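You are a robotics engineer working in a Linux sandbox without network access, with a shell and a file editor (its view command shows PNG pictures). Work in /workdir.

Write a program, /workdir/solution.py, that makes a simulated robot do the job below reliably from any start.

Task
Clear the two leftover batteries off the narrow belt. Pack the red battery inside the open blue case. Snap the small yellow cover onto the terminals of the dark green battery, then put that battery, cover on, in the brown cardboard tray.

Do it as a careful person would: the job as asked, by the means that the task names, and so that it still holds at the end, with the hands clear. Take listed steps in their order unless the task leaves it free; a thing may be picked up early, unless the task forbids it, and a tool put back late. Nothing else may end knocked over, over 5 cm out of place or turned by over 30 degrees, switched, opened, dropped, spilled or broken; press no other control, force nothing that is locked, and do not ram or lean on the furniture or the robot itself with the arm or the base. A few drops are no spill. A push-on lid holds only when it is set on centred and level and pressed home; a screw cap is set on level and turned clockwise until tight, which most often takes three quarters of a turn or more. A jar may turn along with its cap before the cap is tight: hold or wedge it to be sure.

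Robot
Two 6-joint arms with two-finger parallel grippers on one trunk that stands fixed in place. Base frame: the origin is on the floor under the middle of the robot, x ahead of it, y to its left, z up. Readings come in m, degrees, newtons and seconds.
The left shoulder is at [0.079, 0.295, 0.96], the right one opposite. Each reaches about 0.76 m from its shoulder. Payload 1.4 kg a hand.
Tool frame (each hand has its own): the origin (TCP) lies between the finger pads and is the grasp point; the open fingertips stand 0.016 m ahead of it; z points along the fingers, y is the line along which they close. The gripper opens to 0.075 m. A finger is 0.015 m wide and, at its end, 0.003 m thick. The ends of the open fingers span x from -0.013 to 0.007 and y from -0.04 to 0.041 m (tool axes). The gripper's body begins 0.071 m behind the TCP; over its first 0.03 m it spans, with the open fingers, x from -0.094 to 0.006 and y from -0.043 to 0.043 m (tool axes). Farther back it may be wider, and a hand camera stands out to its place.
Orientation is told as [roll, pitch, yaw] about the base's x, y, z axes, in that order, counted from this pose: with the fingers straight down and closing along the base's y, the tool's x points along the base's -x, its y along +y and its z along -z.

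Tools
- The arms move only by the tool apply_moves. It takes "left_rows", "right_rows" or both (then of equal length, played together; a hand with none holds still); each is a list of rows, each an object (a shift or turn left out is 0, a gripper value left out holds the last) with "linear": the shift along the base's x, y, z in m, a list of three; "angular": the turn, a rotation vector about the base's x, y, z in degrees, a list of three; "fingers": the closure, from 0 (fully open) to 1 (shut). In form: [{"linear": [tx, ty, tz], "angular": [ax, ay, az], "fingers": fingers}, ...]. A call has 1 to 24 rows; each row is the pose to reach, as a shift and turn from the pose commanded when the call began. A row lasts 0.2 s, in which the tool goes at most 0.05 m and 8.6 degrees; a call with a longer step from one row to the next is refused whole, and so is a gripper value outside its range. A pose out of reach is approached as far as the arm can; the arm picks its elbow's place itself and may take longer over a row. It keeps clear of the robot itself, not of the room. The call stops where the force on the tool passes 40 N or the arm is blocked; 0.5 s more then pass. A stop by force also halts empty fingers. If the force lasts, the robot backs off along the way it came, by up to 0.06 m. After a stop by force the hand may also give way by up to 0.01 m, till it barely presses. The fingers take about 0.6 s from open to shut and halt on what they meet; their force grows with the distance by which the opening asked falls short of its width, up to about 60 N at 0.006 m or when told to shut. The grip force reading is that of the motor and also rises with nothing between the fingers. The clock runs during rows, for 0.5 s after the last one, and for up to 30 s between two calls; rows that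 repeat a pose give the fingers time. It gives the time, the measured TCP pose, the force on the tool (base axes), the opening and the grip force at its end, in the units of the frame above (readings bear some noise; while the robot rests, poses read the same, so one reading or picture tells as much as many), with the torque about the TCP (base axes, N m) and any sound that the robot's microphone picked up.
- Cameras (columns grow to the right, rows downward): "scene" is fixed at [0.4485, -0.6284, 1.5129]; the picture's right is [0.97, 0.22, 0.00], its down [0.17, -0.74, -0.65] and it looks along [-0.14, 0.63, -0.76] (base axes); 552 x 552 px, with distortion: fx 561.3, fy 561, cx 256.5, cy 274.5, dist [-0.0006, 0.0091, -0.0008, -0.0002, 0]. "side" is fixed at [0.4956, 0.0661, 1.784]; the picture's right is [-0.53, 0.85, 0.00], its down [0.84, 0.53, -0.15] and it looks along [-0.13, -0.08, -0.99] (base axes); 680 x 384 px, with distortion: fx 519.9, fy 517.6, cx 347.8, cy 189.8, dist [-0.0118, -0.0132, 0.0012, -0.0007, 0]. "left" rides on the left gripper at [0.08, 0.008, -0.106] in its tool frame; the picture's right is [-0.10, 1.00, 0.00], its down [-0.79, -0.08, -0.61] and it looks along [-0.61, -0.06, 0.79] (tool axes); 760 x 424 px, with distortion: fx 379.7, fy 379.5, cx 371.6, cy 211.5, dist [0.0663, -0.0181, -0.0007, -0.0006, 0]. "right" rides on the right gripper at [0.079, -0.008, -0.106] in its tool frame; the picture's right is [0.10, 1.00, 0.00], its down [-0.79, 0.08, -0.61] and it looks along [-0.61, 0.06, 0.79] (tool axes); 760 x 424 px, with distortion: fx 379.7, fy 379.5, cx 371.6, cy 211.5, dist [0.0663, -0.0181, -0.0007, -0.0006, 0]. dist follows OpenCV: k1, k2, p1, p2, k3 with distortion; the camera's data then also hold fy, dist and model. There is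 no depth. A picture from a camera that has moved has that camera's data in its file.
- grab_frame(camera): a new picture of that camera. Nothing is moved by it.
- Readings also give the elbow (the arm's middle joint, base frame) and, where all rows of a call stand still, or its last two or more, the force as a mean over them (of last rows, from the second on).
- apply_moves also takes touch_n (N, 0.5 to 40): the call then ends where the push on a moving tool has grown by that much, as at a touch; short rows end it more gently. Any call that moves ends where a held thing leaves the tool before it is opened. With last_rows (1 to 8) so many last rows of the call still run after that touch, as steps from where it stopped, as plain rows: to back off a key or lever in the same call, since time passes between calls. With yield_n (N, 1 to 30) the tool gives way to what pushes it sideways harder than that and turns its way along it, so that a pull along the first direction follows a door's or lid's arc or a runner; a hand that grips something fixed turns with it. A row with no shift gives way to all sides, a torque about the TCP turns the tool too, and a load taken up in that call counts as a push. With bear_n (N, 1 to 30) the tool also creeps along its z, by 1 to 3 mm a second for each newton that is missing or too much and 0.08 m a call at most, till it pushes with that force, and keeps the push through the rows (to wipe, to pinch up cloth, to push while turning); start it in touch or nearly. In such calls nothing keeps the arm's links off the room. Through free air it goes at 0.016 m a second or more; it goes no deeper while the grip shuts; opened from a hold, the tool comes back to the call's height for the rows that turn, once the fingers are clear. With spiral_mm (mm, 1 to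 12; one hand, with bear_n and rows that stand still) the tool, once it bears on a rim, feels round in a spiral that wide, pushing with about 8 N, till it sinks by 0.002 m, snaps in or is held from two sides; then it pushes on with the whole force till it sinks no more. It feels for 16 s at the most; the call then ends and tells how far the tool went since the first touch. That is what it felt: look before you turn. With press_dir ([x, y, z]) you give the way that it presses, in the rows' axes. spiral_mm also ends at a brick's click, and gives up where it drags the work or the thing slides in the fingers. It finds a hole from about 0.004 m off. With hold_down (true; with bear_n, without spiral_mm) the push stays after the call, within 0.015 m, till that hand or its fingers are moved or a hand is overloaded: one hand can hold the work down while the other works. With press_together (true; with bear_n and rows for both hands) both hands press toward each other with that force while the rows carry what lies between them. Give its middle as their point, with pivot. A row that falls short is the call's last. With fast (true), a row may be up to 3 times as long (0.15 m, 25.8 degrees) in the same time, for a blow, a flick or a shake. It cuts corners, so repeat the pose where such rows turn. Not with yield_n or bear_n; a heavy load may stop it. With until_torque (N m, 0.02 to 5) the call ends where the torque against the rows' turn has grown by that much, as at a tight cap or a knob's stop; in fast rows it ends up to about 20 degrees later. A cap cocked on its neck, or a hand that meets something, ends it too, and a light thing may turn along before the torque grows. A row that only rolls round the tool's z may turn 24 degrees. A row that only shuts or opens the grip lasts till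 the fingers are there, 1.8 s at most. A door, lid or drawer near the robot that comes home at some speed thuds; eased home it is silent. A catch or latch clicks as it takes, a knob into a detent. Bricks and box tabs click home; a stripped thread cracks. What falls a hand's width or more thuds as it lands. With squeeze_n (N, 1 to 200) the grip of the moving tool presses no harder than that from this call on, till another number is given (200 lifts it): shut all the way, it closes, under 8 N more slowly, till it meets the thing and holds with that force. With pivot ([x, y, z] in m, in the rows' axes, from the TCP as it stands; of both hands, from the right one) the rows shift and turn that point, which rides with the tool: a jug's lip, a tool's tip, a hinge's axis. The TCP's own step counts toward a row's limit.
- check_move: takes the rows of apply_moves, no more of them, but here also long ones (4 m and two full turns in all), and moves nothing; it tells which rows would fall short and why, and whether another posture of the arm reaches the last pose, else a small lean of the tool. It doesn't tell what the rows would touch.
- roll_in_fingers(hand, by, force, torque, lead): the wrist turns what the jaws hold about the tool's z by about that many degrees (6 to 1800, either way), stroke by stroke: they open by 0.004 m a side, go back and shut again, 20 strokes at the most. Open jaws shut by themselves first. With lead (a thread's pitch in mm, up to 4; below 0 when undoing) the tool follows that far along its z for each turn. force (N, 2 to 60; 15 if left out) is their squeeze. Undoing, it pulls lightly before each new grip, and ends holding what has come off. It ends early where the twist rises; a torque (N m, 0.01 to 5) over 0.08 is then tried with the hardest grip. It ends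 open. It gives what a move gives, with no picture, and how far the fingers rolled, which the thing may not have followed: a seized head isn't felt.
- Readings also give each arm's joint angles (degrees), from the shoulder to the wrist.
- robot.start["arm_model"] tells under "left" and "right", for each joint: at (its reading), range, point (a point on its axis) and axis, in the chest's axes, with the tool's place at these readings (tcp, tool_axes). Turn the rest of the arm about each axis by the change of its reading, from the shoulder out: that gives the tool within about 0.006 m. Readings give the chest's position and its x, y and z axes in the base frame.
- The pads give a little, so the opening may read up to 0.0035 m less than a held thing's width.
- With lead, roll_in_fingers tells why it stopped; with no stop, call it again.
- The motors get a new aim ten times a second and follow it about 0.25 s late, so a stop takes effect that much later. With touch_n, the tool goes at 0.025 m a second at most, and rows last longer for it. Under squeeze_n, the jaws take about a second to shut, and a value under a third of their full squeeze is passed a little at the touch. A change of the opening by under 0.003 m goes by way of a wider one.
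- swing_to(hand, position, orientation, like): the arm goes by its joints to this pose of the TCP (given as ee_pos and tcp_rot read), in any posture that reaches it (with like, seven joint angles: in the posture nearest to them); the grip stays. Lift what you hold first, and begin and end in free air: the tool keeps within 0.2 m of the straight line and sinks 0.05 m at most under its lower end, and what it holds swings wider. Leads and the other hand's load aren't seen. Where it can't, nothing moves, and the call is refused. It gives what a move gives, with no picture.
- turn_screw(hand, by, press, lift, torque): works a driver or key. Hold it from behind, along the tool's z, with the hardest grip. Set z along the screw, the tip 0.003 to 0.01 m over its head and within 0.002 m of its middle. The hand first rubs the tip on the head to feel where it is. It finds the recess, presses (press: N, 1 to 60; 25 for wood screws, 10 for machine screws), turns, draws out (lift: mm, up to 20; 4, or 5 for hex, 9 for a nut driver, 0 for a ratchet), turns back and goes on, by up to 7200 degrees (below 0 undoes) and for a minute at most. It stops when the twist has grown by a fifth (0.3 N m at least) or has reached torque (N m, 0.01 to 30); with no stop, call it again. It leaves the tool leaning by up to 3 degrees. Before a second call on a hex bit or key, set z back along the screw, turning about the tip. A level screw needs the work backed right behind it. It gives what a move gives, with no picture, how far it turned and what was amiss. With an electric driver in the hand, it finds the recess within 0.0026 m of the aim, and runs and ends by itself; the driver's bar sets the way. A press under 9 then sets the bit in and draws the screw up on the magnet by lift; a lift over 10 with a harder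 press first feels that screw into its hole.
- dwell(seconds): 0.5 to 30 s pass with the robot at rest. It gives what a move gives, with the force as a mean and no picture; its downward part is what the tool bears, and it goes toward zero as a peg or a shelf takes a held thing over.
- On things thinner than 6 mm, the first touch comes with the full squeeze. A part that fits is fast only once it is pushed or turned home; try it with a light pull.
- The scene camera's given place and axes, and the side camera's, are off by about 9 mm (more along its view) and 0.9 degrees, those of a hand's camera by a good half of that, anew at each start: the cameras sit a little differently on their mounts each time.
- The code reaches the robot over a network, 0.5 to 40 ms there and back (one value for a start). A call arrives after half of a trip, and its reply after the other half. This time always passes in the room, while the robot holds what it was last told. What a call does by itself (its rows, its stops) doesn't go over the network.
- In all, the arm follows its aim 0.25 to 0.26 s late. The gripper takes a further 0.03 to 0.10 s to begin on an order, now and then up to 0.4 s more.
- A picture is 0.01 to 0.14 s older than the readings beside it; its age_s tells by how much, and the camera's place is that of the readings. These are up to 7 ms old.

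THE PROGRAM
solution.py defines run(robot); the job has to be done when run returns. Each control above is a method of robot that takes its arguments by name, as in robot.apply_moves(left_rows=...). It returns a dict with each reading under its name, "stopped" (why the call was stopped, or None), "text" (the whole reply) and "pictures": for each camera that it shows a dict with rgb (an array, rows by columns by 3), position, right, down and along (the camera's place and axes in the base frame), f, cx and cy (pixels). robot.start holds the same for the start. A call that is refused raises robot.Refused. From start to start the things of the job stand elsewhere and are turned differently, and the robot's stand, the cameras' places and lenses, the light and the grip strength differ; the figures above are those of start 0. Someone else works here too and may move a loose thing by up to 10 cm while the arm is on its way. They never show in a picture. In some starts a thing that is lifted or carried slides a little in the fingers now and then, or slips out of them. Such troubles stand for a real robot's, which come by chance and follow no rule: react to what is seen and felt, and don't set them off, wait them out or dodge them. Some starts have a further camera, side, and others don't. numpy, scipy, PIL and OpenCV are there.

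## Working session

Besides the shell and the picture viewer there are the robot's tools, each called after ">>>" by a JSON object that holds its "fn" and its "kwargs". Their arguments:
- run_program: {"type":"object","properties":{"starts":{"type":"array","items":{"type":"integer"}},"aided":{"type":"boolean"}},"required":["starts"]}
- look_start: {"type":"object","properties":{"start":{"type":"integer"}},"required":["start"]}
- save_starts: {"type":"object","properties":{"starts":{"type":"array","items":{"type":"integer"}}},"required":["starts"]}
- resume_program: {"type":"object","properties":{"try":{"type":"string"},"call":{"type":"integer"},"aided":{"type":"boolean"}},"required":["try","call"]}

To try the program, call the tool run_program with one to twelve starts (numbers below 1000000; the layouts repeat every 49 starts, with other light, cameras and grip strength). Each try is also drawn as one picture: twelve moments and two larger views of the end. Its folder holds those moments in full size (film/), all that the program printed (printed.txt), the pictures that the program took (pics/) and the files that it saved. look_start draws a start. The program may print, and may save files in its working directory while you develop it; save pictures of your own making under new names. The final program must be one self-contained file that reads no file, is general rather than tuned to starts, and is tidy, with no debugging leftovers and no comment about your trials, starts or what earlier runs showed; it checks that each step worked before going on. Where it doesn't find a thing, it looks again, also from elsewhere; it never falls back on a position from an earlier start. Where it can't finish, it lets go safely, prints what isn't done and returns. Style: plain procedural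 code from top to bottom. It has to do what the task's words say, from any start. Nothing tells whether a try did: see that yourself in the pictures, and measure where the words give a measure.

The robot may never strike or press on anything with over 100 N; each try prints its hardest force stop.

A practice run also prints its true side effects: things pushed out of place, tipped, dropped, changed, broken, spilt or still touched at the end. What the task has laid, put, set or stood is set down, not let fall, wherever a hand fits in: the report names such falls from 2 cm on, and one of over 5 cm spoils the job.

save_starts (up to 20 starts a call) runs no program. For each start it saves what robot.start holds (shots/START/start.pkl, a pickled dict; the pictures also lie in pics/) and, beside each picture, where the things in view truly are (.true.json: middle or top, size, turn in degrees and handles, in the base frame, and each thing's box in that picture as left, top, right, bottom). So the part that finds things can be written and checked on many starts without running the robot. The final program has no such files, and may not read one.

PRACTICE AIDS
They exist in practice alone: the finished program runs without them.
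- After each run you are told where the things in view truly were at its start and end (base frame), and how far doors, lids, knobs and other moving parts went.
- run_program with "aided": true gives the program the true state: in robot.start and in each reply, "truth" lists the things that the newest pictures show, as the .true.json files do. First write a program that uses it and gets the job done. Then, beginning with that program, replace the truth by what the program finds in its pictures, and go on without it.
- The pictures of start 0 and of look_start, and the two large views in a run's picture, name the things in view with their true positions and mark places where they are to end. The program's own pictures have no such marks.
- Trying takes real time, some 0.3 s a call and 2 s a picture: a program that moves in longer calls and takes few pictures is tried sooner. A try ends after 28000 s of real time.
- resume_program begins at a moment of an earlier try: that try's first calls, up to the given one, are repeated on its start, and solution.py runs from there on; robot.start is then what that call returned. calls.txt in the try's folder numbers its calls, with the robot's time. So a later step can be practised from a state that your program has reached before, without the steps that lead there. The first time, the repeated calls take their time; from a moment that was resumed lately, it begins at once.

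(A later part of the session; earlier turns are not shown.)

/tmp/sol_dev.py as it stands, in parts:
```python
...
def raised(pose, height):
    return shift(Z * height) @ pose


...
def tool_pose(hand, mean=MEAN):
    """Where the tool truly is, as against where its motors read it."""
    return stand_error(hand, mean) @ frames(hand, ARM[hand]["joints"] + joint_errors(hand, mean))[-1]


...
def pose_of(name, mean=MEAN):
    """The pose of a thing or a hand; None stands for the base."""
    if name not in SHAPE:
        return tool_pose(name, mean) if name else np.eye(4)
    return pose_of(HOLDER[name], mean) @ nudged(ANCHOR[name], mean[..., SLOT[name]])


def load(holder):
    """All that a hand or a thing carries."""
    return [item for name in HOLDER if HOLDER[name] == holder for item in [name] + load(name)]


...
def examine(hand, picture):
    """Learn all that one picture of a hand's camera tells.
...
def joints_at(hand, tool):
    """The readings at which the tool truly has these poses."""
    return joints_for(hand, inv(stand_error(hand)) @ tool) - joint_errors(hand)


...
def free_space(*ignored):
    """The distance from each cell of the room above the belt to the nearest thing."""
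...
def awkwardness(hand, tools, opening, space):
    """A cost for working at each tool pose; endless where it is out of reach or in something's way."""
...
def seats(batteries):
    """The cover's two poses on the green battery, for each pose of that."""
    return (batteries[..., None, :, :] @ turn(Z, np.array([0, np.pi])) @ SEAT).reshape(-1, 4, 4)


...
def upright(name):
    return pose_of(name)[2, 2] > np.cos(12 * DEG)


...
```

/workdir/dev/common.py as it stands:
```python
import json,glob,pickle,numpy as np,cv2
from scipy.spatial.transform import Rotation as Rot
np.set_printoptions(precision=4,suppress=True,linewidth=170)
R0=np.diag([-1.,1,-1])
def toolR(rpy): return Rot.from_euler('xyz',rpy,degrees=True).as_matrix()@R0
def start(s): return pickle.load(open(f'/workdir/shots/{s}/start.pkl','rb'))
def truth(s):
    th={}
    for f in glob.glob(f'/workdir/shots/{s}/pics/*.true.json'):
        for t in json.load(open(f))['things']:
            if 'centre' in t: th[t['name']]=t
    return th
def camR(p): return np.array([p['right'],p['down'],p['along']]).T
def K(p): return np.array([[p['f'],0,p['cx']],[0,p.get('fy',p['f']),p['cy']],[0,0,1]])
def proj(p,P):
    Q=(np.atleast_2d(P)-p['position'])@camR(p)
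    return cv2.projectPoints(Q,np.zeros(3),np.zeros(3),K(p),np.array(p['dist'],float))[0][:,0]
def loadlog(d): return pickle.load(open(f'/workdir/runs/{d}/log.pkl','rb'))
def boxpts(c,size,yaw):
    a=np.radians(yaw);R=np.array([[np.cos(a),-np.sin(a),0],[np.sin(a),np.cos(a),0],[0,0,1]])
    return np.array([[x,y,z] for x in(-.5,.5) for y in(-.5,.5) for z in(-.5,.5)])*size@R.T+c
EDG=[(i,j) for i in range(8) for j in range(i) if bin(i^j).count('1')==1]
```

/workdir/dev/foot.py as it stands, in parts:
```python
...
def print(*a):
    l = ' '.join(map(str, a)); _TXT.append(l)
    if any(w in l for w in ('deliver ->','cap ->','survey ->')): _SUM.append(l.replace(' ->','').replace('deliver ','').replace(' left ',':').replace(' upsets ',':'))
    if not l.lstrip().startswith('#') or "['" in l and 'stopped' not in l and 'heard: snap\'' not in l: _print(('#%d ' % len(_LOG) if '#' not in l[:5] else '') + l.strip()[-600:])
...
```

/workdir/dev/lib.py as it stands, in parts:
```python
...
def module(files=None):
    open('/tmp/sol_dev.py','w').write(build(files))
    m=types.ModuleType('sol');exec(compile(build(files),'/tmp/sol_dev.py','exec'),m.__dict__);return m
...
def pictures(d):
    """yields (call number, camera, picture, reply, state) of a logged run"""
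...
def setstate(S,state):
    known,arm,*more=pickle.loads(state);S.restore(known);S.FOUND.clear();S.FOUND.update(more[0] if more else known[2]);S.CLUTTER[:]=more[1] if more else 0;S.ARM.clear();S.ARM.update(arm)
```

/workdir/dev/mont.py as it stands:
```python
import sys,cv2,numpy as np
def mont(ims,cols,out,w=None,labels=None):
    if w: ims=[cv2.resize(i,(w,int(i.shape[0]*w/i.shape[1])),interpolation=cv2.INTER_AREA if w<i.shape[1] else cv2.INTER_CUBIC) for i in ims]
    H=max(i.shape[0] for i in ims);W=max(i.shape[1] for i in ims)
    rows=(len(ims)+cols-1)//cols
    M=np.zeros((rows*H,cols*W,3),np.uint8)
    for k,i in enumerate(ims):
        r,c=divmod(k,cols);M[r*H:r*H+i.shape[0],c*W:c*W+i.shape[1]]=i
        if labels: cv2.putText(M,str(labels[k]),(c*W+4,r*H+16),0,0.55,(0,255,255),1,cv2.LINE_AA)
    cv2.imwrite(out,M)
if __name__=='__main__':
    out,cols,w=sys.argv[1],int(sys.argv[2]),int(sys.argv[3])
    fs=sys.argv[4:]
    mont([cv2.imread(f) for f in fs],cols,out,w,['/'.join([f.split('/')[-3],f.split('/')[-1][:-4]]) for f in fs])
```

```bash
cd /workdir/dev; cat tr.py v.py seq.py rp.py plan.py; ls ../runs | tail -20; ls ../runs/016* | head -40
```

```text
import sys,glob,re
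d=sys.argv[1];d=sorted(glob.glob('/workdir/runs/'+(d if '_' in d else '*_start'+d)))[-1];a,b=int(sys.argv[2]),int(sys.argv[3]);k=0
print('==',d[14:])
for l in open(d+'/trace.txt'):
    m=re.match(r'\s*#(\d+)',l);k=int(m[1]) if m else k
    l=re.sub(r' (gap|tra|cas) \d+,\d+/\d+ s-?\d+(?!\d| NEW|\*)','',l.rstrip()) if len(sys.argv)<5 else l.rstrip()
    if a<=k<=b: print(re.sub(' +',' ',l)[:200])
# v.py RUN n1 n2 ... : overlays; c12/g12/r12 zooms
from lib import *
import os
if os.path.exists('/workdir/dev/m.png'): os.remove('/workdir/dev/m.png')
S=module();want=sys.argv[2:];ims={};N=dict(c='cover',g='green',r='red')
for k,c,p,rep,state in pictures(sys.argv[1]):
    ws=[w for w in want if w.lstrip('cgrt')==str(k)]
    if not ws or c not in S.HANDS: continue
    setstate(S,state);p=p();v=S.examine(c,p);print(k,c,line(v))
    for w in ws:
        if w[0]=='t': ims[w]=overlay(S,v,p['rgb'],3)[240:690,900:1350]
        else: ims[w]=zoom(S,v,p['rgb'],N[w[0]],out=370) if w[0] in N else overlay(S,v,p['rgb'])
want=[w for w in want if ims.get(w) is not None]
mont([ims[w] for w in want],min(len(want),1520//ims[want[0]].shape[1]),'/workdir/dev/m.png',None,want)
from lib import *
S=module();st,L=pickle.load(open(rundir(sys.argv[1])+'/log.pkl','rb'));a,b=int(sys.argv[2]),int(sys.argv[3]);prev=None
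np.set_printoptions(precision=1,sign=' ',floatmode='fixed')
for k in range(a,b+1):
    n,kw,r,aim=L[k-1]
    if n!='apply_moves': print(k,n);continue
    h='right' if 'right_rows' in kw else 'left';row=kw[h+'_rows'][-1];step=np.r_[np.radians(row.get('angular',[0,0,0])),row.get('linear',[0,0,0])]
    A=S.nudged(S.frames(h,aim[h])[-1],step);T=S.read_pose(r,h);q=S.joints_for(h,T);R=S.turn(S.Z,-q[0])[:3,:3]
    if prev is not None: print(k,len(kw[h+'_rows']),'cmd',R@step[3:]*1e3,'moved',R@(T-prev)[:3,3]*1e3,'lag',R@(A-T)[:3,3]*1e3,'dq',np.degrees(q-S.joints_for(h,prev))[:5],'qlag',np.degrees(S.joints_for(h,A)-q)[:5],'F',R@r[h+'_ft_force'])
    prev=T
# offline replay of a logged run's pictures up to the first grasp: rp.py RUN [n...]
from lib import *
def replay(S,d,want=(),upto=999,quiet=False,seed=0):
    st,L=pickle.load(open(rundir(d)+'/log.pkl','rb'));P={k:p for k,c,p,_,_ in pictures(d)};ims={};out=[]
    S.MEAN[:]=0;S.COVARIANCE[:]=0;S.begin(st)
    if seed:
        rng=np.random.default_rng(seed*100+int(d.split('t')[-1]))
        for h in S.HANDS: S.MEAN[S.SLOT[h,'offset']]=rng.normal(0,np.radians(1.5),6)
    def ex(k,h,p):
        c0=S.tool_pose(h);v=S.examine(h,p);out.append(v)
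        if not quiet: print(k,h[0],(S.difference(S.tool_pose(h),c0)[3:]*1e3).round(1),line(v))
        if k in want: ims[k]=overlay(S,v,p['rgb'])
    for h in S.HANDS: ex(h[0],h,st['pictures'][h])
    for k,(n,kw,r,_) in enumerate(L,1):
        if k>upto: break
        if n=='grab_frame': ex(str(k),kw['camera'],P[k]())
        else:
            S.take_readings(r)
            if max(r['left_grasp_force'],r['right_grasp_force'])>20: break
    return ims,out
if __name__=='__main__':
    S=module();want=sys.argv[3:];ims,_=replay(S,sys.argv[1].split(":")[0],want,int(sys.argv[2]),seed=int((sys.argv[1]+":0").split(":")[1]))
    for h in S.HANDS: print(h,np.degrees(S.joint_errors(h)).round(1))
    print({n:S.pose_of(n)[:2,3].round(3).tolist() for n in S.ANCHOR})
    if want: mont([ims[w] for w in want],2,'m.png',None,want)
# plan costs on the true layouts
from lib import *
S=module();S.begin(start(0))
def setup(s):
    S.begin(start(0));T=truth(s)
    for n,t in T.items():
        if n in NAMES:
            m=NAMES[n];yaw=t.get('turn',t.get('yaw'))
            R=S.turn(S.Z,np.radians(yaw))@(S.turn(S.Z,np.pi/2)@S.FLAT if m=='red' else np.eye(4))
            S.believe(m,S.resting(m,S.shift(t['centre'])@R,S.BELT_Z),S.standing_doubt(m))
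    S.believe('gap',S.shift([T['terminal cover']['centre'][0]+.13,0,.7366]),S.standing_doubt('gap'))
def _p(T): return '(h%.0f t%.0f)'%(np.degrees(np.arctan2(-T[0,1],T[1,1])),-np.degrees(np.arcsin(T[2,0])))
if __name__=='__main__':
  print(truth(0)['block battery'])
  for s in range(40):
    setup(s);o=[]
    if 'case' in S.ANCHOR:
        g=S.berths('red',S.levelled(S.pose_of('red')));r=S.best_grip('red',S.body_grips,*g)
        w=S.body_grips('red',S.pose_of('red'));l=(S.handling(g[0],*w,S.free_space('red'),S.LET_GO['red'])+g[1][:,None]).min((0,1))
        o.append('red %.1f w%.0f leave %.1f/%.1f'%(r[0],r[3]*1e3,l[w[1]<.03].min(),l[w[1]>.03].min()))
    o.append('cover take %.1f cap %.1f'%(S.taking_cost('cover',S.rib_grips('cover',0),S.free_space('cover','green')).min(),S.capping_cost(S.pose_of('green'))[0]))
    print(s,*o,end=' | ' if s%2==0 else '\n')
012_start7
012_start8
013_start1
013_start7
014_start10
014_start11
014_start12
014_start13
014_start7
014_start9
015_start7
015_start9
016_start10
016_start11
016_start12
016_start13
016_start15
016_start17
016_start36
016_start7
../runs/016_start10:
calls.txt
film
film.png
log.pkl
pics
printed.txt
solution.py
trace.txt

../runs/016_start11:
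calls.txt
film
film.png
log.pkl
pics
printed.txt
solution.py
trace.txt

../runs/016_start12:
calls.txt
film
film.png
log.pkl
pics
printed.txt
solution.py
trace.txt

../runs/016_start13:
calls.txt
film
film.png
log.pkl
pics
printed.txt
solution.py
trace.txt
```

View /workdir/start0/pics/000_scene.png

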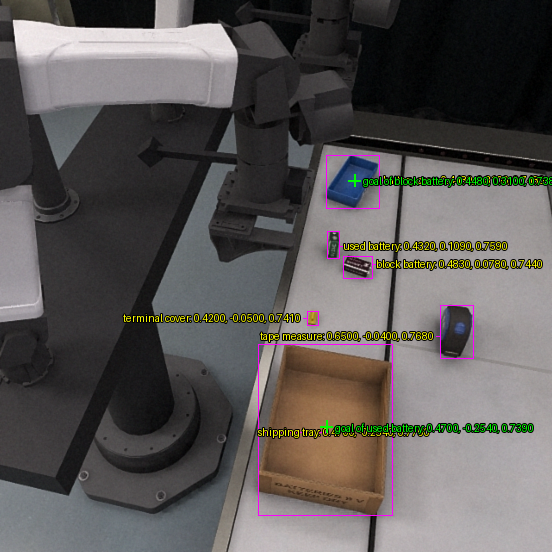

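```bash
cd /workdir/dev; cat lib.py; for s in 7 13 17; do cat ../runs/016_start$s/printed.txt | cut -c1-250; done
```

```text
import sys,types,glob,time
from common import *
from mont import mont
def build(files=None):
    return ''.join(open(f).read() for f in sorted(glob.glob('/workdir/src/[a-z]_*.py')) if files is None or f.split('/')[-1][0] in files)
def module(files=None):
    open('/tmp/sol_dev.py','w').write(build(files))
    m=types.ModuleType('sol');exec(compile(build(files),'/tmp/sol_dev.py','exec'),m.__dict__);return m
NAMES={'terminal cover':'cover','used battery':'green','block battery':'red','battery case':'case','shipping tray':'tray'}
def overlay(S,view,rgb,z=1,box=True):
    im=cv2.resize(np.ascontiguousarray(rgb[:,:,::-1]),None,fx=z,fy=z,interpolation=cv2.INTER_CUBIC)
    P=lambda a:tuple(int(x) for x in np.clip(((a+.5)*z-.5)*16,-1e6,1e6))
    for n,s in view['seen'].items():
        if s:
            for a in s['rim']: cv2.circle(im,P(a),12,(0,255,0),-1,cv2.LINE_AA,4)
            for a in s['lost']: cv2.circle(im,P(a),12,(0,0,255),-1,cv2.LINE_AA,4)
        elif n in S.ANCHOR and n!='gap':
            T=S.expected(view['hand'],n)[0]
            if T[2,3]>.03:
              for part in S.SHAPE[n]:
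                h=cv2.convexHull(S.project(view,S.carried(T,part)).astype(np.float32))[:,0]
                cv2.polylines(im,[np.array([P(a) for a in h],np.int32)],True,(255,0,255),1,cv2.LINE_AA,4)
    return im
def line(view):
    return ('LOOSE ' if view['looseness']>1 else '')+' '.join('%s %.0f,%.0f/%.0f s%.0f%s'%(n[:3],s['match']*100,s['overlap']*100,s['shown']*100,s['surprise'],' NEW' if s.get('new') else '*' if 'guess' in s else '') for n,s in view['seen'].items() if s)

def zoom(S,view,rgb,n,r=None,out=300):
    if n not in S.ANCHOR: return None
    T=S.expected(view['hand'],n)[0];u=S.project(view,T[:3,3])
    if not(0<u[0]<760 and 0<u[1]<424) or T[2,3]<.04: return None
    r=r or (.02 if n=='cover' else .036)*380/T[2,3];z=out/2/r
    A=np.array([[z,0,out/2-z*u[0]],[0,z,out/2-z*u[1]]]);im=cv2.warpAffine(np.ascontiguousarray(rgb[:,:,::-1]),A,(out,out),flags=cv2.INTER_CUBIC)
    P=lambda a:tuple(int(x) for x in np.clip((A@np.r_[a,1])*16,-1e6,1e6))
    for m,s in view['seen'].items():
        if s:
            for a in s['rim']: cv2.circle(im,P(a),16,(0,255,0),-1,cv2.LINE_AA,4)
            for a in s['lost']: cv2.circle(im,P(a),16,(0,0,255),-1,cv2.LINE_AA,4)
        elif m in S.ANCHOR and m!='gap' and S.expected(view['hand'],m)[0][2,3]>.04:
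            for part in S.SHAPE[m]:
                h=cv2.convexHull(S.project(view,S.carried(S.expected(view['hand'],m)[0],part)).astype(np.float32))[:,0]
                cv2.polylines(im,[np.array([P(a) for a in h],np.int32)],True,(255,0,255),1,cv2.LINE_AA,4)
    return im
def rundir(d): return sorted(glob.glob('/workdir/runs/'+(d if '_' in d else '*_start'+d)))[-1]
def pictures(d):
    """yields (call number, camera, picture, reply, state) of a logged run"""
    d=rundir(d);st,L=pickle.load(open(d+'/log.pkl','rb'))
    fs=[f for f in sorted(glob.glob(d+'/pics/*.png'),key=lambda f:int(f.split('/')[-1].split('_')[0])) if not f.split('/')[-1].startswith('000_')]
    G=[(k+1,x) for k,x in enumerate(L) if x[0]=='grab_frame']
    fs=fs[len(fs)-len(G):]
    for f,(k,x) in zip(fs,G):
        c=x[1]['camera'];assert c in f
        yield k,c,(lambda f=f,x=x,c=c:dict(x[2]['pictures'][c],rgb=cv2.imread(f)[:,:,::-1].copy())),x[2],x[3]
def setstate(S,state):
    known,arm,*more=pickle.loads(state);S.restore(known);S.FOUND.clear();S.FOUND.update(more[0] if more else known[2]);S.CLUTTER[:]=more[1] if more else 0;S.ARM.clear();S.ARM.update(arm)
#93 Setback: the cover has moved
#108 Setback: the cover has moved
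#120 Setback: the cover has moved
#143 Setback: the cover has moved
#157 Setback: the cover has moved
#171 Setback: the cover has moved
#193 Setback: the cover has moved
#209 Setback: the cover has moved
#223 Setback: the cover has moved
#246 Setback: the cover has moved
#260 Setback: the cover has moved
#282 Setback: the cover has moved
#297 Setback: the cover has moved
#311 Setback: the cover has moved
#314 Not done: the cover is not on the green battery
#314 Not done: the green battery is not in the tray
#10 survey:0 #50 red:2 #85 cap:2 #133 survey:0 #183 survey:0 #235 survey:1 #272 survey:0 | calls 314 pics 83 cpu 76
#107 Setback: the right hand reaches no place for the cover
#10 survey:0 #47 red:2 #81 cap:2 #183 cap:1 #211 green:0 | calls 212 pics 41 cpu 32
#10 survey:1 #47 red:2 #106 cap:1 #139 green:1 #150 survey:0 | calls 170 pics 38 cpu 28
```

```bash
cd /workdir/dev; python3 tr.py 016_start13 80 112; grep -n "deliver\|cap ->" ../runs/016_start17/trace.txt
```

```text
== 016_start13
 #81 l [-0.2 -0.3 -0.4] gre 100,94/100 s1 cov 90,92/100 s-1
#81 cap -> left 2
#81 best_grip -> cover 1.6 right w3 (0.514 -0.099 0.757 h90 t15)
 #84 r [-0.8 1.2 -1.3] gre 73,89/100 s8 cov 100,94/100 s3
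#84 best_grip -> cover 1.3 right w3 (0.514 -0.099 0.757 h90 t15)
#88 lower_to -> [0.2 1.1 0. ] tilt 0.4 lag 0.6 Fz 1.5
 #89 r [-0.6 1. -0.2] cov 100,94/100 s3
#93 lower_to -> [-0.8 -0.7 -1.9] tilt 1.3 lag 0.6 Fz 1.7
 #94 r [0.5 0. 0.1] cov 100,95/71 s1
#94 lower_to -> [-0.4 -0.7 0.2] tilt 1.2 lag 0.6 Fz 1.7
#101 touch_down -> [ 0.1 -0.5 -0.8] tilt 1.3 lag 1.4 Fz 3.9
#103 grasp -> opening 1.9
 #105 r [-0.3 -0.1 -0.3] cov 100,89/53 s4
#105 best_goal -> (0.489 -0.030 0.804 h15 t11)
 #107 r [-1.1 -2.4 0.5] cov 100,90/53 s1 gre 100,96/88 s12
Setback: the right hand reaches no place for the cover
 #111 r [0.4 0.5 0. ] cov 100,86/48 s0 gre 86,93/80 s1 red 91,95/30 s0
#111 best_goal -> (0.513 -0.120 0.758 h15 t12)
27:#47 deliver -> red left 2
50:#106 cap -> left 1
69:#139 deliver -> green left 1
```

```bash
cd /workdir/dev; python3 tr.py 016_start17 120 170 all;  python3 tr.py 016_start13 47 82
```

```text
== 016_start17
#120 grasp -> opening 16.3
 #122 r [ 0.2 -0.3 -0.8] gre 96,96/50 s2 cov 100,100/100 s0 cas 56,89/88 s2 gap 90,100/24 s0
#122 best_goal -> (0.558 -0.249 0.772 h76 t29)
 #124 r [0.4 0.5 1.2] gre 96,91/50 s0 cov 100,100/100 s0 tra 99,99/43 s1
#124 best_goal -> (0.558 -0.249 0.772 h79 t30)
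#126 lower_to -> [-2.3 0.4 -1.7] tilt 0.4 lag 0.7 Fz 0.1
 #127 r [-0.3 0.3 -0.8] LOOSE cov 100,100/100 s0 tra 67,99/31 s0
#128 lower_to -> [-1.1 0.3 2. ] tilt 0.3 lag 0.5 Fz 0.3
#135 touch_down -> [-2.1 -0.1 -0.8] tilt 0.4 lag 1.6 Fz 4.6
 #139 r [ 0.1 -1. 0.8] tra 72,100/38 s0 cas 71,82/52 s5 gap 97,100/36 s2 gre 100,93/74 s1 cov 100,100/100 s0
#139 deliver -> green left 1
 #142 r [ 1.8 -1.1 2.1] cas 75,96/74 s0 NEW gap 100,100/28 s0 NEW cov 100,100/100 s0 red 94,88/72 s0 NEW
 #144 r [ 1. 1.7 -3.4] tra 99,98/88 s1 NEW gap 100,100/25 s0 cov 100,100/100 s0
 #148 l [0.5 2.9 1.3] cas 81,96/90 s0 gap 100,100/46 s0 red 61,69/57 s0
 #150 l [-1.7 -1. 0.3] tra 72,92/30 s1 cas 77,95/53 s0 gap 100,100/50 s1
#150 survey -> upsets 0
 #153 r [-0.3 1.2 0.1] tra 96,98/72 s0 gap 95,100/28 s0 cov 100,100/100 s0
 #155 r [-1.2 0.4 0.5] tra 88,98/67 s3 gap 91,100/39 s0 cov 100,100/100 s0
 #157 r [-0.7 -1.7 -0.3] tra 96,98/70 s3 gap 100,100/22 s0 cov 100,100/100 s0
 #160 l [-1.2 0.3 -0.8] cas 70,92/72 s1 gap 100,100/32 s1 red 58,77/55 s0
 #162 l [-2.4 -0.9 -1. ] cas 93,93/58 s2 gap 100,100/32 s0 cov 100,100/100 s0
 #164 l [-0. 0.4 0.3] cas 67,99/57 s1 gap 95,100/48 s1
 #167 r [0.8 2.3 0.3] tra 81,97/53 s1 gap 100,100/40 s1 cov 100,100/100 s0
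 #169 r [0.1 0.4 0.1] tra 71,93/73 s1 cas 81,87/61 s1 gap 100,100/32 s0 gre 67,88/90 s0 NEW cov 100,100/100 s0
== 016_start13
 #47 l [-2.9 -1.7 -0.3] red 89,95/91 s2
#47 deliver -> red left 2
#47 best_grip -> green 4.6 left w16 (0.577 0.029 0.771 h-11 t30)
#47 best_grip -> green 4.6 left w16 (0.577 0.029 0.771 h-11 t30)
 #49 l [0.7 0.2 0.7] gre 99,93/100 s1
#49 best_grip -> green 3.8 left w16 (0.577 0.029 0.771 h-10 t30)
#53 lower_to -> [ 1.1 -1.7 -2.6] tilt 0.3 lag 0.6 Fz -0.2
 #54 l [ 0.4 0.1 -0.3] gre 100,92/100 s2
#57 lower_to -> [-1. -0.3 -1.2] tilt 0.2 lag 0.6 Fz 1.7
 #58 l [0.6 0.3 0.3] gre 93,83/100 s1
#60 grasp -> opening 16.3
 #62 l [-0.5 -0. -0.4] gre 96,83/47 s2
#62 best_goal -> (0.484 -0.031 0.769 h15 t30)
 #64 l [-0.2 -0.2 0.1] gre 96,83/47 s0 cov 93,91/100 s1
#64 best_goal -> (0.484 -0.031 0.769 h15 t31)
#68 lower_to -> [-0.5 -0.7 0. ] tilt 0.2 lag 0.8 Fz 2.2
 #69 l [-0.2 0.1 0.4] gre 96,83/47 s0 cov 65,88/100 s1
#72 lower_to -> [-0.8 0.8 -0.8] tilt 0.8 lag 0.6 Fz 0.4
#77 touch_down -> [-0.2 -0. 1.9] tilt 0.7 lag 1.6 Fz 3.0
 #81 l [-0.2 -0.3 -0.4] gre 100,94/100 s1 cov 90,92/100 s-1
#81 cap -> left 2
#81 best_grip -> cover 1.6 right w3 (0.514 -0.099 0.757 h90 t15)
```

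```bash
cd /workdir/dev; cat cl.py; OMP_NUM_THREADS=1 python3 cl.py 016_start13 105 107 111; ls -la m.png
```

```text
# cl.py RUN n... : maps of the believed room
from lib import *
S=module();ims=[]
for k,c,p,rep,state in pictures(sys.argv[1]):
    if str(k) in sys.argv[2:]:
        setstate(S,state);S.examine(c,p());h=(S.free_space()<0).sum(2)
        im=np.repeat(np.uint8(255-h*6)[...,None],3,2);im[S.CLUTTER>0]=(0,0,255)
        ims.append(cv2.resize(im[::-1,::-1],None,fx=1.8,fy=1.8,interpolation=cv2.INTER_NEAREST))
mont(ims,2,'m.png',None,sys.argv[2:])
-rw-r--r-- 1 agent agent 40250 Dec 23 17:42 m.png
```

View /workdir/dev/m.png

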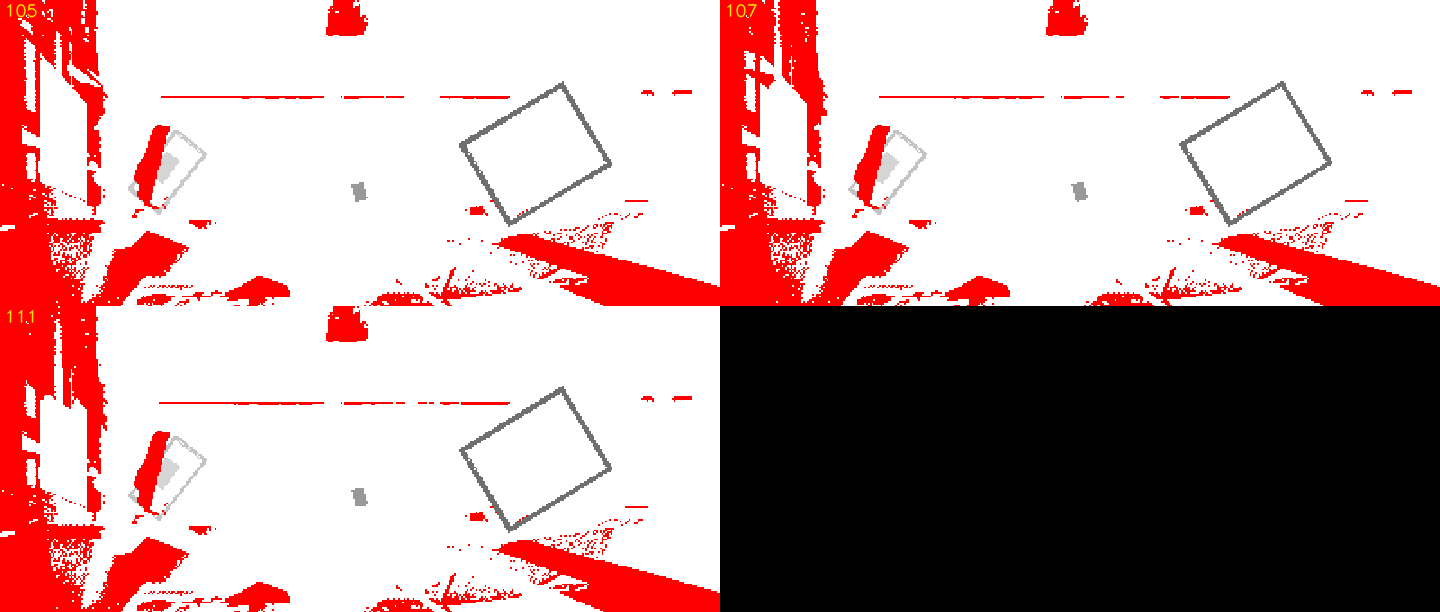

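```bash
cd /workdir/dev; cat > t1.py <<'E'
from lib import *
S=module()
for k,c,p,rep,state in pictures('016_start13'):
    if k in (105,107):
        setstate(S,state);S.examine(c,p());h='right'
        print(k,S.upright('green'),S.pose_of('green').round(3))
        g=S.seats(S.pose_of('green'));grip=S.inv(S.pose_of('cover'))@S.tool_pose(h)
        print(np.degrees(S.joints_at(h,g@grip)),np.degrees(S.joints_at(h,S.raised(g@grip,.03))))
        print(S.awkwardness(h,g@grip,.018,S.free_space('green')), (g@grip)[:,:3,3])
E
OMP_NUM_THREADS=1 python3 t1.py; python3 tr.py 016_start13 111 185; OMP_NUM_THREADS=1 python3 v.py 016_start17 127 139 144 153
```

```text
105 True [[ 0.966 -0.257  0.029  0.489]
 [ 0.257  0.967  0.008 -0.03 ]
 [-0.03  -0.     1.     0.76 ]
 [ 0.     0.     0.     1.   ]]
[[ 31.6296  81.4129 -78.4417  12.8277   3.7169 163.4111]
 [ 31.3247  66.1147 -48.3504 -27.2026  -3.658  -16.4959]] [[ 31.6305  78.2178 -78.4417  16.0227   3.7171 163.4102]
 [ 31.3256  65.8007 -54.5599 -20.6791  -3.6581 -16.4968]]
[   inf 1.9997] [[ 0.4919 -0.0292  0.804 ]
 [ 0.4892 -0.0299  0.8041]]
107 True [[ 0.967 -0.253  0.028  0.49 ]
 [ 0.253  0.967  0.01  -0.03 ]
 [-0.029 -0.003  1.     0.76 ]
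 [ 0.     0.     0.     1.   ]]
[[ 31.8528  80.3466 -76.3819  10.4871   3.6476 163.3232]
 [ 31.3524  68.0743 -52.1592 -24.7837  -3.0626 -16.3064]] [[ 31.855   77.1533 -76.3819  13.6803   3.6481 163.3211]
 [ 31.3547  69.0274 -60.8623 -17.0336  -3.063  -16.3086]]
[inf inf] [[ 0.493  -0.0293  0.8045]
 [ 0.4897 -0.0302  0.8046]]
== 016_start13
 #111 r [0.4 0.5 0. ] cov 100,86/48 s0 gre 86,93/80 s1 red 91,95/30 s0
#111 best_goal -> (0.513 -0.120 0.758 h15 t12)
 #113 r [-0.4 -0.8 0. ] cov 100,88/48 s0 gre 62,90/100 s11
#113 best_goal -> (0.513 -0.120 0.758 h15 t12)
#116 lower_to -> [ 1.9 -1. 1.4] tilt 0.9 lag 0.9 Fz 1.5
 #117 r [-0.2 0.4 0.3] cov 100,91/48 s0 gre 67,90/100 s5
#120 lower_to -> [-0.7 -0.7 0.1] tilt 0.2 lag 0.8 Fz 1.5
#127 touch_down -> [-0.7 0.3 -0.6] tilt 0.3 lag 1.5 Fz 4.9
 #131 r [ 0.8 0.1 -0.4] gre 62,91/100 s1 cov 100,93/100 s4
#131 best_grip -> cover 0.7 right w3 (0.512 -0.121 0.758 h14 t16)
#136 lower_to -> [-0.5 -0.5 0.2] tilt 0.2 lag 0.7 Fz 1.1
 #137 r [ 0.3 -0.3 0.6] LOOSE gre 88,92/100 s7 cov 100,94/100 s3
#140 lower_to -> [-0.1 0.4 1. ] tilt 0.5 lag 1.0 Fz 1.5
 #141 r [-0.3 -0.1 0.1] LOOSE gre 86,93/100 s10 cov 100,95/76 s6
#142 lower_to -> [-0.3 0.7 -1.1] tilt 0.8 lag 0.8 Fz 1.2
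#149 touch_down -> [-1.9 -0.2 -1.4] tilt 1.1 lag 1.6 Fz 3.6
#151 grasp -> opening 1.9
 #153 r [-0. 0.2 -0. ] cov 100,87/50 s2 gre 70,93/100 s1
#153 best_goal -> (0.489 -0.030 0.803 h14 t13)
 #155 r [ 0.2 0.5 -0.2] cov 100,87/46 s0 gre 91,94/100 s2
#155 best_goal -> (0.488 -0.030 0.804 h14 t13)
#157 lower_to -> [-1.2 0.8 1. ] tilt 0.1 lag 0.8 Fz 0.4
 #158 r [ 0.2 -0.2 -0.3] cov 89,86/48 s1 gre 95,96/79 s3
#162 lower_to -> [-0.1 -0. -0.2] tilt 0.5 lag 1.0 Fz -0.5
 #163 r [ 0. -0.3 0.1] cov 97,88/48 s8 gre 100,96/66 s0
#169 lower_to -> [-0.3 -0.4 -0.5] tilt 1.1 lag 0.3 Fz -0.6
 #174 ['heard: snap']
#177 touch_down -> [ 1.3 0.6 -1.5] tilt 0.6 lag 1.8 Fz 2.8
 #183 r [-0.1 -0.1 -0.4] gre 96,82/93 s1 cov 100,100/100 s0
#183 cap -> left 1
#183 best_grip -> green 0.8 right w16 (0.488 -0.031 0.773 h15 t15)
#183 best_grip -> green 0.8 right w16 (0.488 -0.031 0.773 h15 t15)
127 right LOOSE cov 81,94/63 s1 tra 67,99/31 s0
139 right fin 44,100/75 s0 tra 72,100/38 s0 cas 71,82/52 s5 gap 97,100/36 s2 gre 100,93/74 s1 cov 88,91/100 s21
144 right fin 94,100/100 s1 tra 99,98/88 s1 NEW gap 100,100/25 s0 cov 68,86/100 s13
153 right fin 94,100/100 s1 tra 96,98/72 s0 gap 95,100/28 s0 cov 95,89/100 s4
```

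View /workdir/dev/m.png

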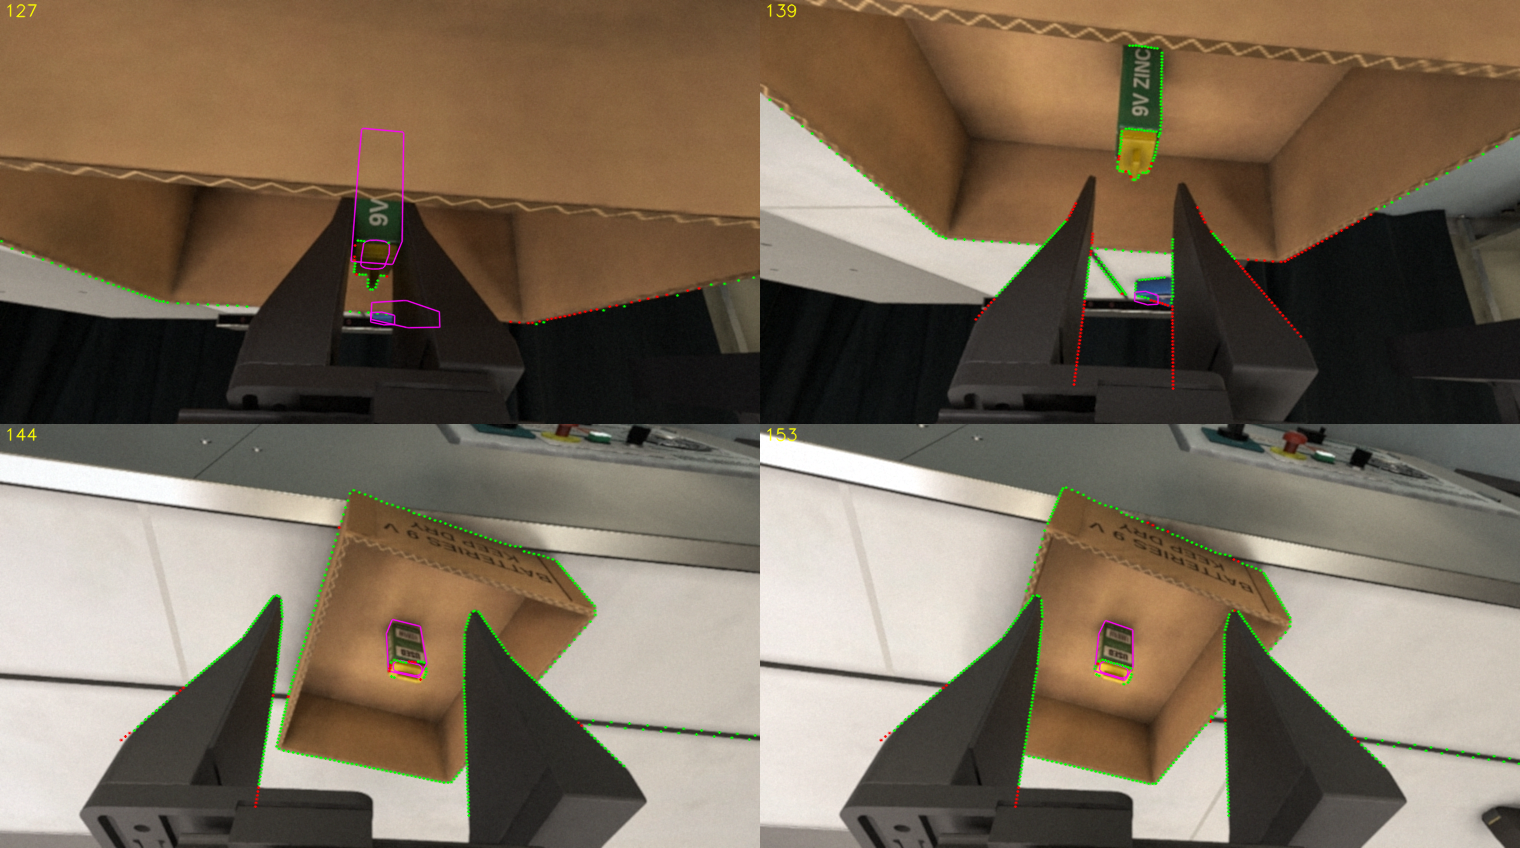

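```bash
cd /workdir/runs; ls | tr '\n' ' '; echo; grep -l "left the tool\|slipped" */trace.txt */printed.txt; grep -h "left the tool\|slipped" */trace.txt | cut -c1-250; cd ../dev; python3 tr.py 016_start15 10 75
```

```text
003_start0 004_start0 004_start1 004_start12 004_start17 005_start0 005_start22 006_start0 007_start26 008_start0 008_start14 008_start19 008_start26 009_start14 009_start26 010_start14 010_start26 011_start0 011_start26 012_start1 012_start2 012_start3 012_start4 012_start5 012_start6 012_start7 012_start8 013_start1 013_start7 014_start10 014_start11 014_start12 014_start13 014_start7 014_start9 015_start7 015_start9 016_start10 016_start11 016_start12 016_start13 016_start15 016_start17 016_start36 016_start7 
013_start1/trace.txt
016_start15/trace.txt
013_start1/printed.txt
016_start15/printed.txt
   #29 ['stopped in row 11 (left hand): the held thing left the tool; the commanded pose is now the measured one']
Setback: the left arm stopped: stopped in row 11 (left hand): the held thing left the tool; the commanded pose is now the measured one
   #27 ['stopped in row 16 (left hand): the held thing left the tool; the commanded pose is now the measured one']
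Setback: stopped in row 16 (left hand): the held thing left the tool; the commanded pose is now the measured one
Setback: the red battery has slipped out
   #53 ['stopped in row 9 (left hand): the held thing left the tool; the commanded pose is now the measured one']
Setback: stopped in row 9 (left hand): the held thing left the tool; the commanded pose is now the measured one
Setback: the red battery has slipped out
== 016_start15
 #10 l [ 3.4 7.6 -1.1] gre 86,90/100 s3 red 76,70/100 s2
#10 survey -> upsets 0
#10 best_grip -> red 4.8 left w46 (0.522 0.092 0.756 h28 t20)
#10 best_grip -> red 4.8 left w46 (0.522 0.092 0.756 h28 t20)
 #12 l [-2. -0.2 -0.5] gre 85,96/100 s6 cov 100,90/38 s2 red 99,92/100 s1
#12 best_grip -> red 4.3 left w46 (0.521 0.090 0.755 h28 t20)
#15 lower_to -> [-1.6 0.5 0.5] tilt 0.5 lag 0.5 Fz 1.0
 #16 l [ 0.4 -0.1 0.6] gre 84,96/100 s1 cov 100,81/23 s0 red 100,92/100 s0
#21 lower_to -> [-1.2 0.1 0.5] tilt 0.3 lag 0.6 Fz 1.4
 #22 l [ 0.2 -0.1 -0. ] gre 88,94/100 s1 red 96,93/100 s0
#24 grasp -> opening 47.8
 #26 l [-0.9 0.3 -0.4] red 90,93/74 s0 gre 83,96/100 s1 cov 100,88/30 s1
#26 best_goal -> (0.569 0.357 0.759 h32 t21)
 #27 ['stopped in row 16 (left hand): the held thing left the tool; the commanded pose is now the measured one']
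Setback: stopped in row 16 (left hand): the held thing left the tool; the commanded pose is now the measured one
Setback: the red battery has slipped out
 #37 l [ 0.2 -1.6 0.7] gre 76,84/100 s6 red 78,83/47 s-0 NEW
#37 best_grip -> red 5.4 left w46 (0.563 0.244 0.756 h29 t25)
#37 best_grip -> red 5.4 left w46 (0.563 0.244 0.756 h29 t25)
 #39 l [-0.8 -1.8 -0.7] red 100,94/100 s1
#39 best_grip -> red 5.2 left w46 (0.564 0.244 0.755 h32 t25)
#43 lower_to -> [1. 0.1 1.8] tilt 0.2 lag 0.6 Fz 0.9
 #44 l [0.2 0.5 0.4] red 100,95/100 s1
#47 lower_to -> [-0.8 0.1 0.5] tilt 0.2 lag 0.9 Fz 1.5
 #48 l [0.1 0.1 0.2] red 100,94/100 s0
#50 grasp -> opening 47.6
 #52 l [-0.3 0.1 -0.4] red 93,95/72 s1
#52 best_goal -> (0.567 0.356 0.758 h36 t25)
 #53 ['stopped in row 9 (left hand): the held thing left the tool; the commanded pose is now the measured one']
Setback: stopped in row 9 (left hand): the held thing left the tool; the commanded pose is now the measured one
Setback: the red battery has slipped out
 #63 r [10.9 -0.4 -4.2] cas 55,93/59 s-0 NEW gap 100,100/34 s-0 NEW gre 100,87/100 s2 NEW cov 100,86/100 s1 NEW red 92,86/60 s0 NEW
 #65 r [-8.2 8.2 2.1] tra 86,95/78 s2 NEW cov 100,82/100 s5
 #69 l [2.8 7.8 1. ] gre 76,76/100 s6 cov 100,79/92 s3
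 #71 l [ 0. -2.2 0.1] gre 80,88/100 s3
#71 survey -> upsets 0
#71 best_grip -> red inf left w26 (0.583 0.399 0.754 h91 t-35)
#71 best_grip -> red inf left w26 (0.583 0.399 0.754 h91 t-35)
#71 best_grip -> red inf left w26 (0.583 0.399 0.754 h91 t-35)
Setback: no hand gets at the red battery
#71 best_grip -> red inf left w26 (0.583 0.399 0.754 h91 t-35)
#71 best_grip -> red inf left w26 (0.583 0.399 0.754 h91 t-35)
#71 best_grip -> red inf left w26 (0.583 0.399 0.754 h91 t-35)
Setback: no hand gets at the red battery
#71 best_grip -> red inf left w26 (0.583 0.399 0.754 h91 t-35)
#71 best_grip -> red inf left w26 (0.583 0.399 0.754 h91 t-35)
#71 best_grip -> red inf left w26 (0.583 0.399 0.754 h91 t-35)
Setback: no hand gets at the red battery
 #74 r [ 8.7 -1.2 -2.5] cas 59,92/65 s-0 NEW gap 100,100/32 s0 NEW gre 100,86/100 s2 NEW cov 100,85/100 s0 NEW
```

```bash
cd /workdir/dev; python3 tr.py 016_start7 85 110; OMP_NUM_THREADS=1 python3 v.py 016_start7 88 93 103 108
```

```text
== 016_start7
 #85 r [ 0.5 0. -0.5] gre 94,94/100 s1 cov 95,86/91 s1
#85 cap -> left 2
#85 best_grip -> cover 22.0 right w3 (0.526 -0.148 0.756 h89 t-0)
 #88 r [-1. 0.8 0.8] gre 97,95/56 s2 cov 96,84/50 s5
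#88 best_grip -> cover 21.4 right w3 (0.526 -0.148 0.756 h90 t-0)
#92 lower_to -> [-0.1 0.2 0.2] tilt 0.1 lag 1.1 Fz 1.7
 #93 r [ 0.1 -0.1 -0.1]
Setback: the cover has moved
 #98 r [-0. 0. -0.6] cov 100,77/100 s0 NEW
#98 best_grip -> cover 4.6 right w3 (0.526 -0.147 0.756 h91 t-10)
 #100 r [ 0.3 0.7 -0. ] gre 100,93/100 s0 cov 96,94/100 s9
#100 best_grip -> cover 3.7 right w3 (0.526 -0.148 0.756 h90 t-10)
#104 lower_to -> [0.2 0.1 1.3] tilt 0.1 lag 0.9 Fz 0.7
 #105 r [-0. -0.1 -0. ] cov 94,92/30 s0
#107 lower_to -> [0.8 0.3 0.5] tilt 0.1 lag 0.8 Fz 1.3
 #108 r [ 0.2 -0. 0.2]
Setback: the cover has moved
88 right fin 88,100/100 s0 gap 100,100/25 s0 gre 97,95/56 s2 cov 96,84/50 s5
93 right fin 90,100/94 s0 gap 100,100/33 s0
108 right fin 75,100/100 s0 gap 100,100/24 s0
```

View /workdir/dev/m.png

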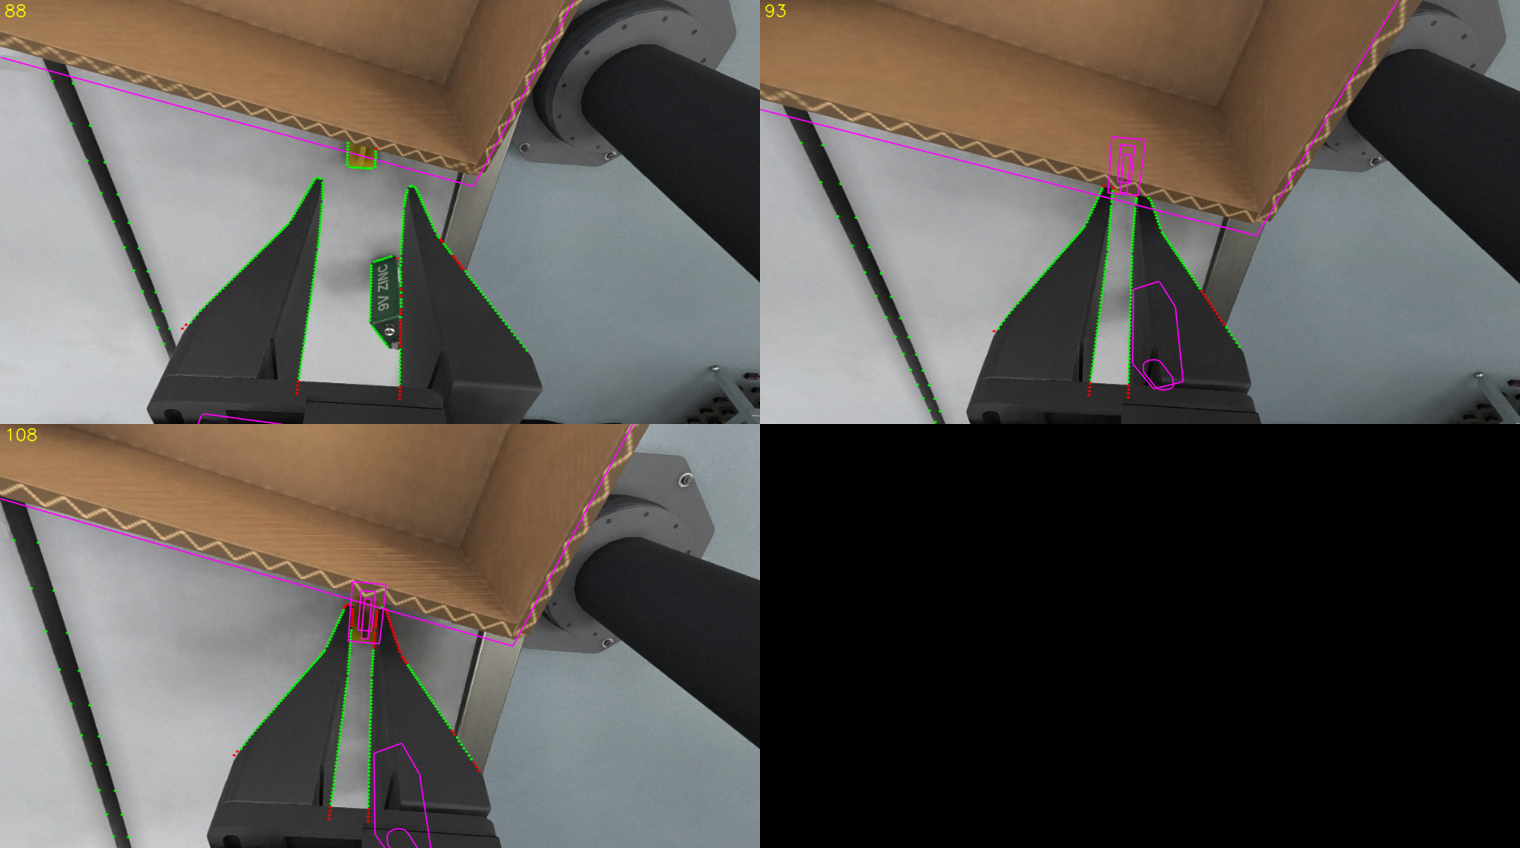

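```bash
cd /workdir/runs; for d in 012* 013* 014* 015* 016*; do echo -n "$d: "; grep -h "grasp -> \|stopped in row" $d/trace.txt | grep -v Setback | sed 's/.*opening //; s/.*left the tool.*/SLIP/; s/.*stopped.*/STOP/' | tr '\n' ' '; echo; done; cd ../dev; python3 - <<'E'
import pickle
st,L=pickle.load(open('/workdir/runs/016_start15/log.pkl','rb'))
for k in (24,25,27,28,29,30,31,32,50,51,53,54,55):
    n,kw,r,_=L[k-1];print(k,n,r.get('time'),r.get('left_opening'),r.get('left_grasp_force'),r.get('left_ee_pos'),r.get('heard'))
st,L=pickle.load(open('/workdir/runs/013_start1/log.pkl','rb'))
for k in (26,27,29,30,31):
    n,kw,r,_=L[k-1];print(k,n,r.get('time'),r.get('left_opening'),r.get('left_grasp_force'),r.get('left_ee_pos'),r.get('heard'))
E
OMP_NUM_THREADS=1 python3 v.py 016_start15 r22 r26 r48 r52
```

```text
012_start1: 
012_start2: 
012_start3: 
012_start4: 
012_start5: 
012_start6: 
012_start7: 
012_start8: 
013_start1: SLIP 
013_start7: 
014_start10: 25.4 
014_start11: 47.6 
014_start12: 47.7 
014_start13: 47.7 
014_start7: 47.7 47.7 
014_start9: 47.6 
015_start7: 47.7 47.5 47.6 47.6 47.6 47.7 47.6 47.6 47.6 47.6 
015_start9: 47.6 1.7 16.5 
016_start10: 25.4 25.4 1.6 16.4 
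016_start11: 47.6 16.4 1.8 
016_start12: 47.7 1.8 16.4 
016_start13: 47.7 16.3 1.9 1.9 16.3 
016_start15: 47.8 SLIP 47.6 SLIP 1.7 16.5 
016_start17: 25.5 1.7 16.3 
016_start36: 47.9 16.3 16.3 1.9 
016_start7: 25.4 16.5 
24 apply_moves 34.2 0.0478 39.2 [0.5127, 0.0814, 0.7561] None
25 apply_moves 35.7 0.0476 38.3 [0.5137, 0.0815, 0.7792] None
27 apply_moves 40.0 0.0061 0.1 [0.5646, 0.3227, 0.8038] None
28 apply_moves 40.9 0.0 11.1 [0.5651, 0.3216, 0.8041] None
29 apply_moves 42.0 0.0 10.8 [0.5644, 0.3214, 0.8105] None
30 dwell 43.1 0.0 11.0 [0.5645, 0.3214, 0.8107] None
31 swing_to 43.8 0.0 10.7 [0.5643, 0.323, 0.81] None
32 apply_moves 45.4 0.0 10.6 [0.5651, 0.3218, 0.834] None
50 apply_moves 68.0 0.0476 40.5 [0.5585, 0.236, 0.753] None
51 apply_moves 69.5 0.0476 40.2 [0.5563, 0.2365, 0.7726] None
53 apply_moves 73.0 0.0061 0.1 [0.5624, 0.3462, 0.8033] None
54 apply_moves 74.0 0.0 10.1 [0.5626, 0.3457, 0.8035] None
55 apply_moves 75.1 0.0 10.1 [0.5607, 0.3461, 0.8112] None
26 apply_moves 35.0 0.0478 45.1 [0.5384, 0.0604, 0.7577] None
27 apply_moves 36.5 0.0478 45.0 [0.5359, 0.0621, 0.7755] None
29 apply_moves 39.8 0.0 27.8 [0.5165, 0.1767, 0.8033] None
30 apply_moves 40.8 0.0 27.1 [0.5165, 0.1763, 0.8034] None
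31 apply_moves 42.7 0.0 27.2 [0.516, 0.1771, 0.8455] None
22 left fin 91,100/100 s0 gap 100,100/30 s1 gre 88,94/100 s1 red 96,93/100 s0
26 left red 90,93/74 s0 gap 96,100/31 s0 gre 83,96/100 s1 cov 100,88/30 s1
48 left fin 61,100/100 s0 gap 95,100/24 s0 red 100,94/100 s0
52 left red 93,95/72 s1 gap 100,100/24 s0
```

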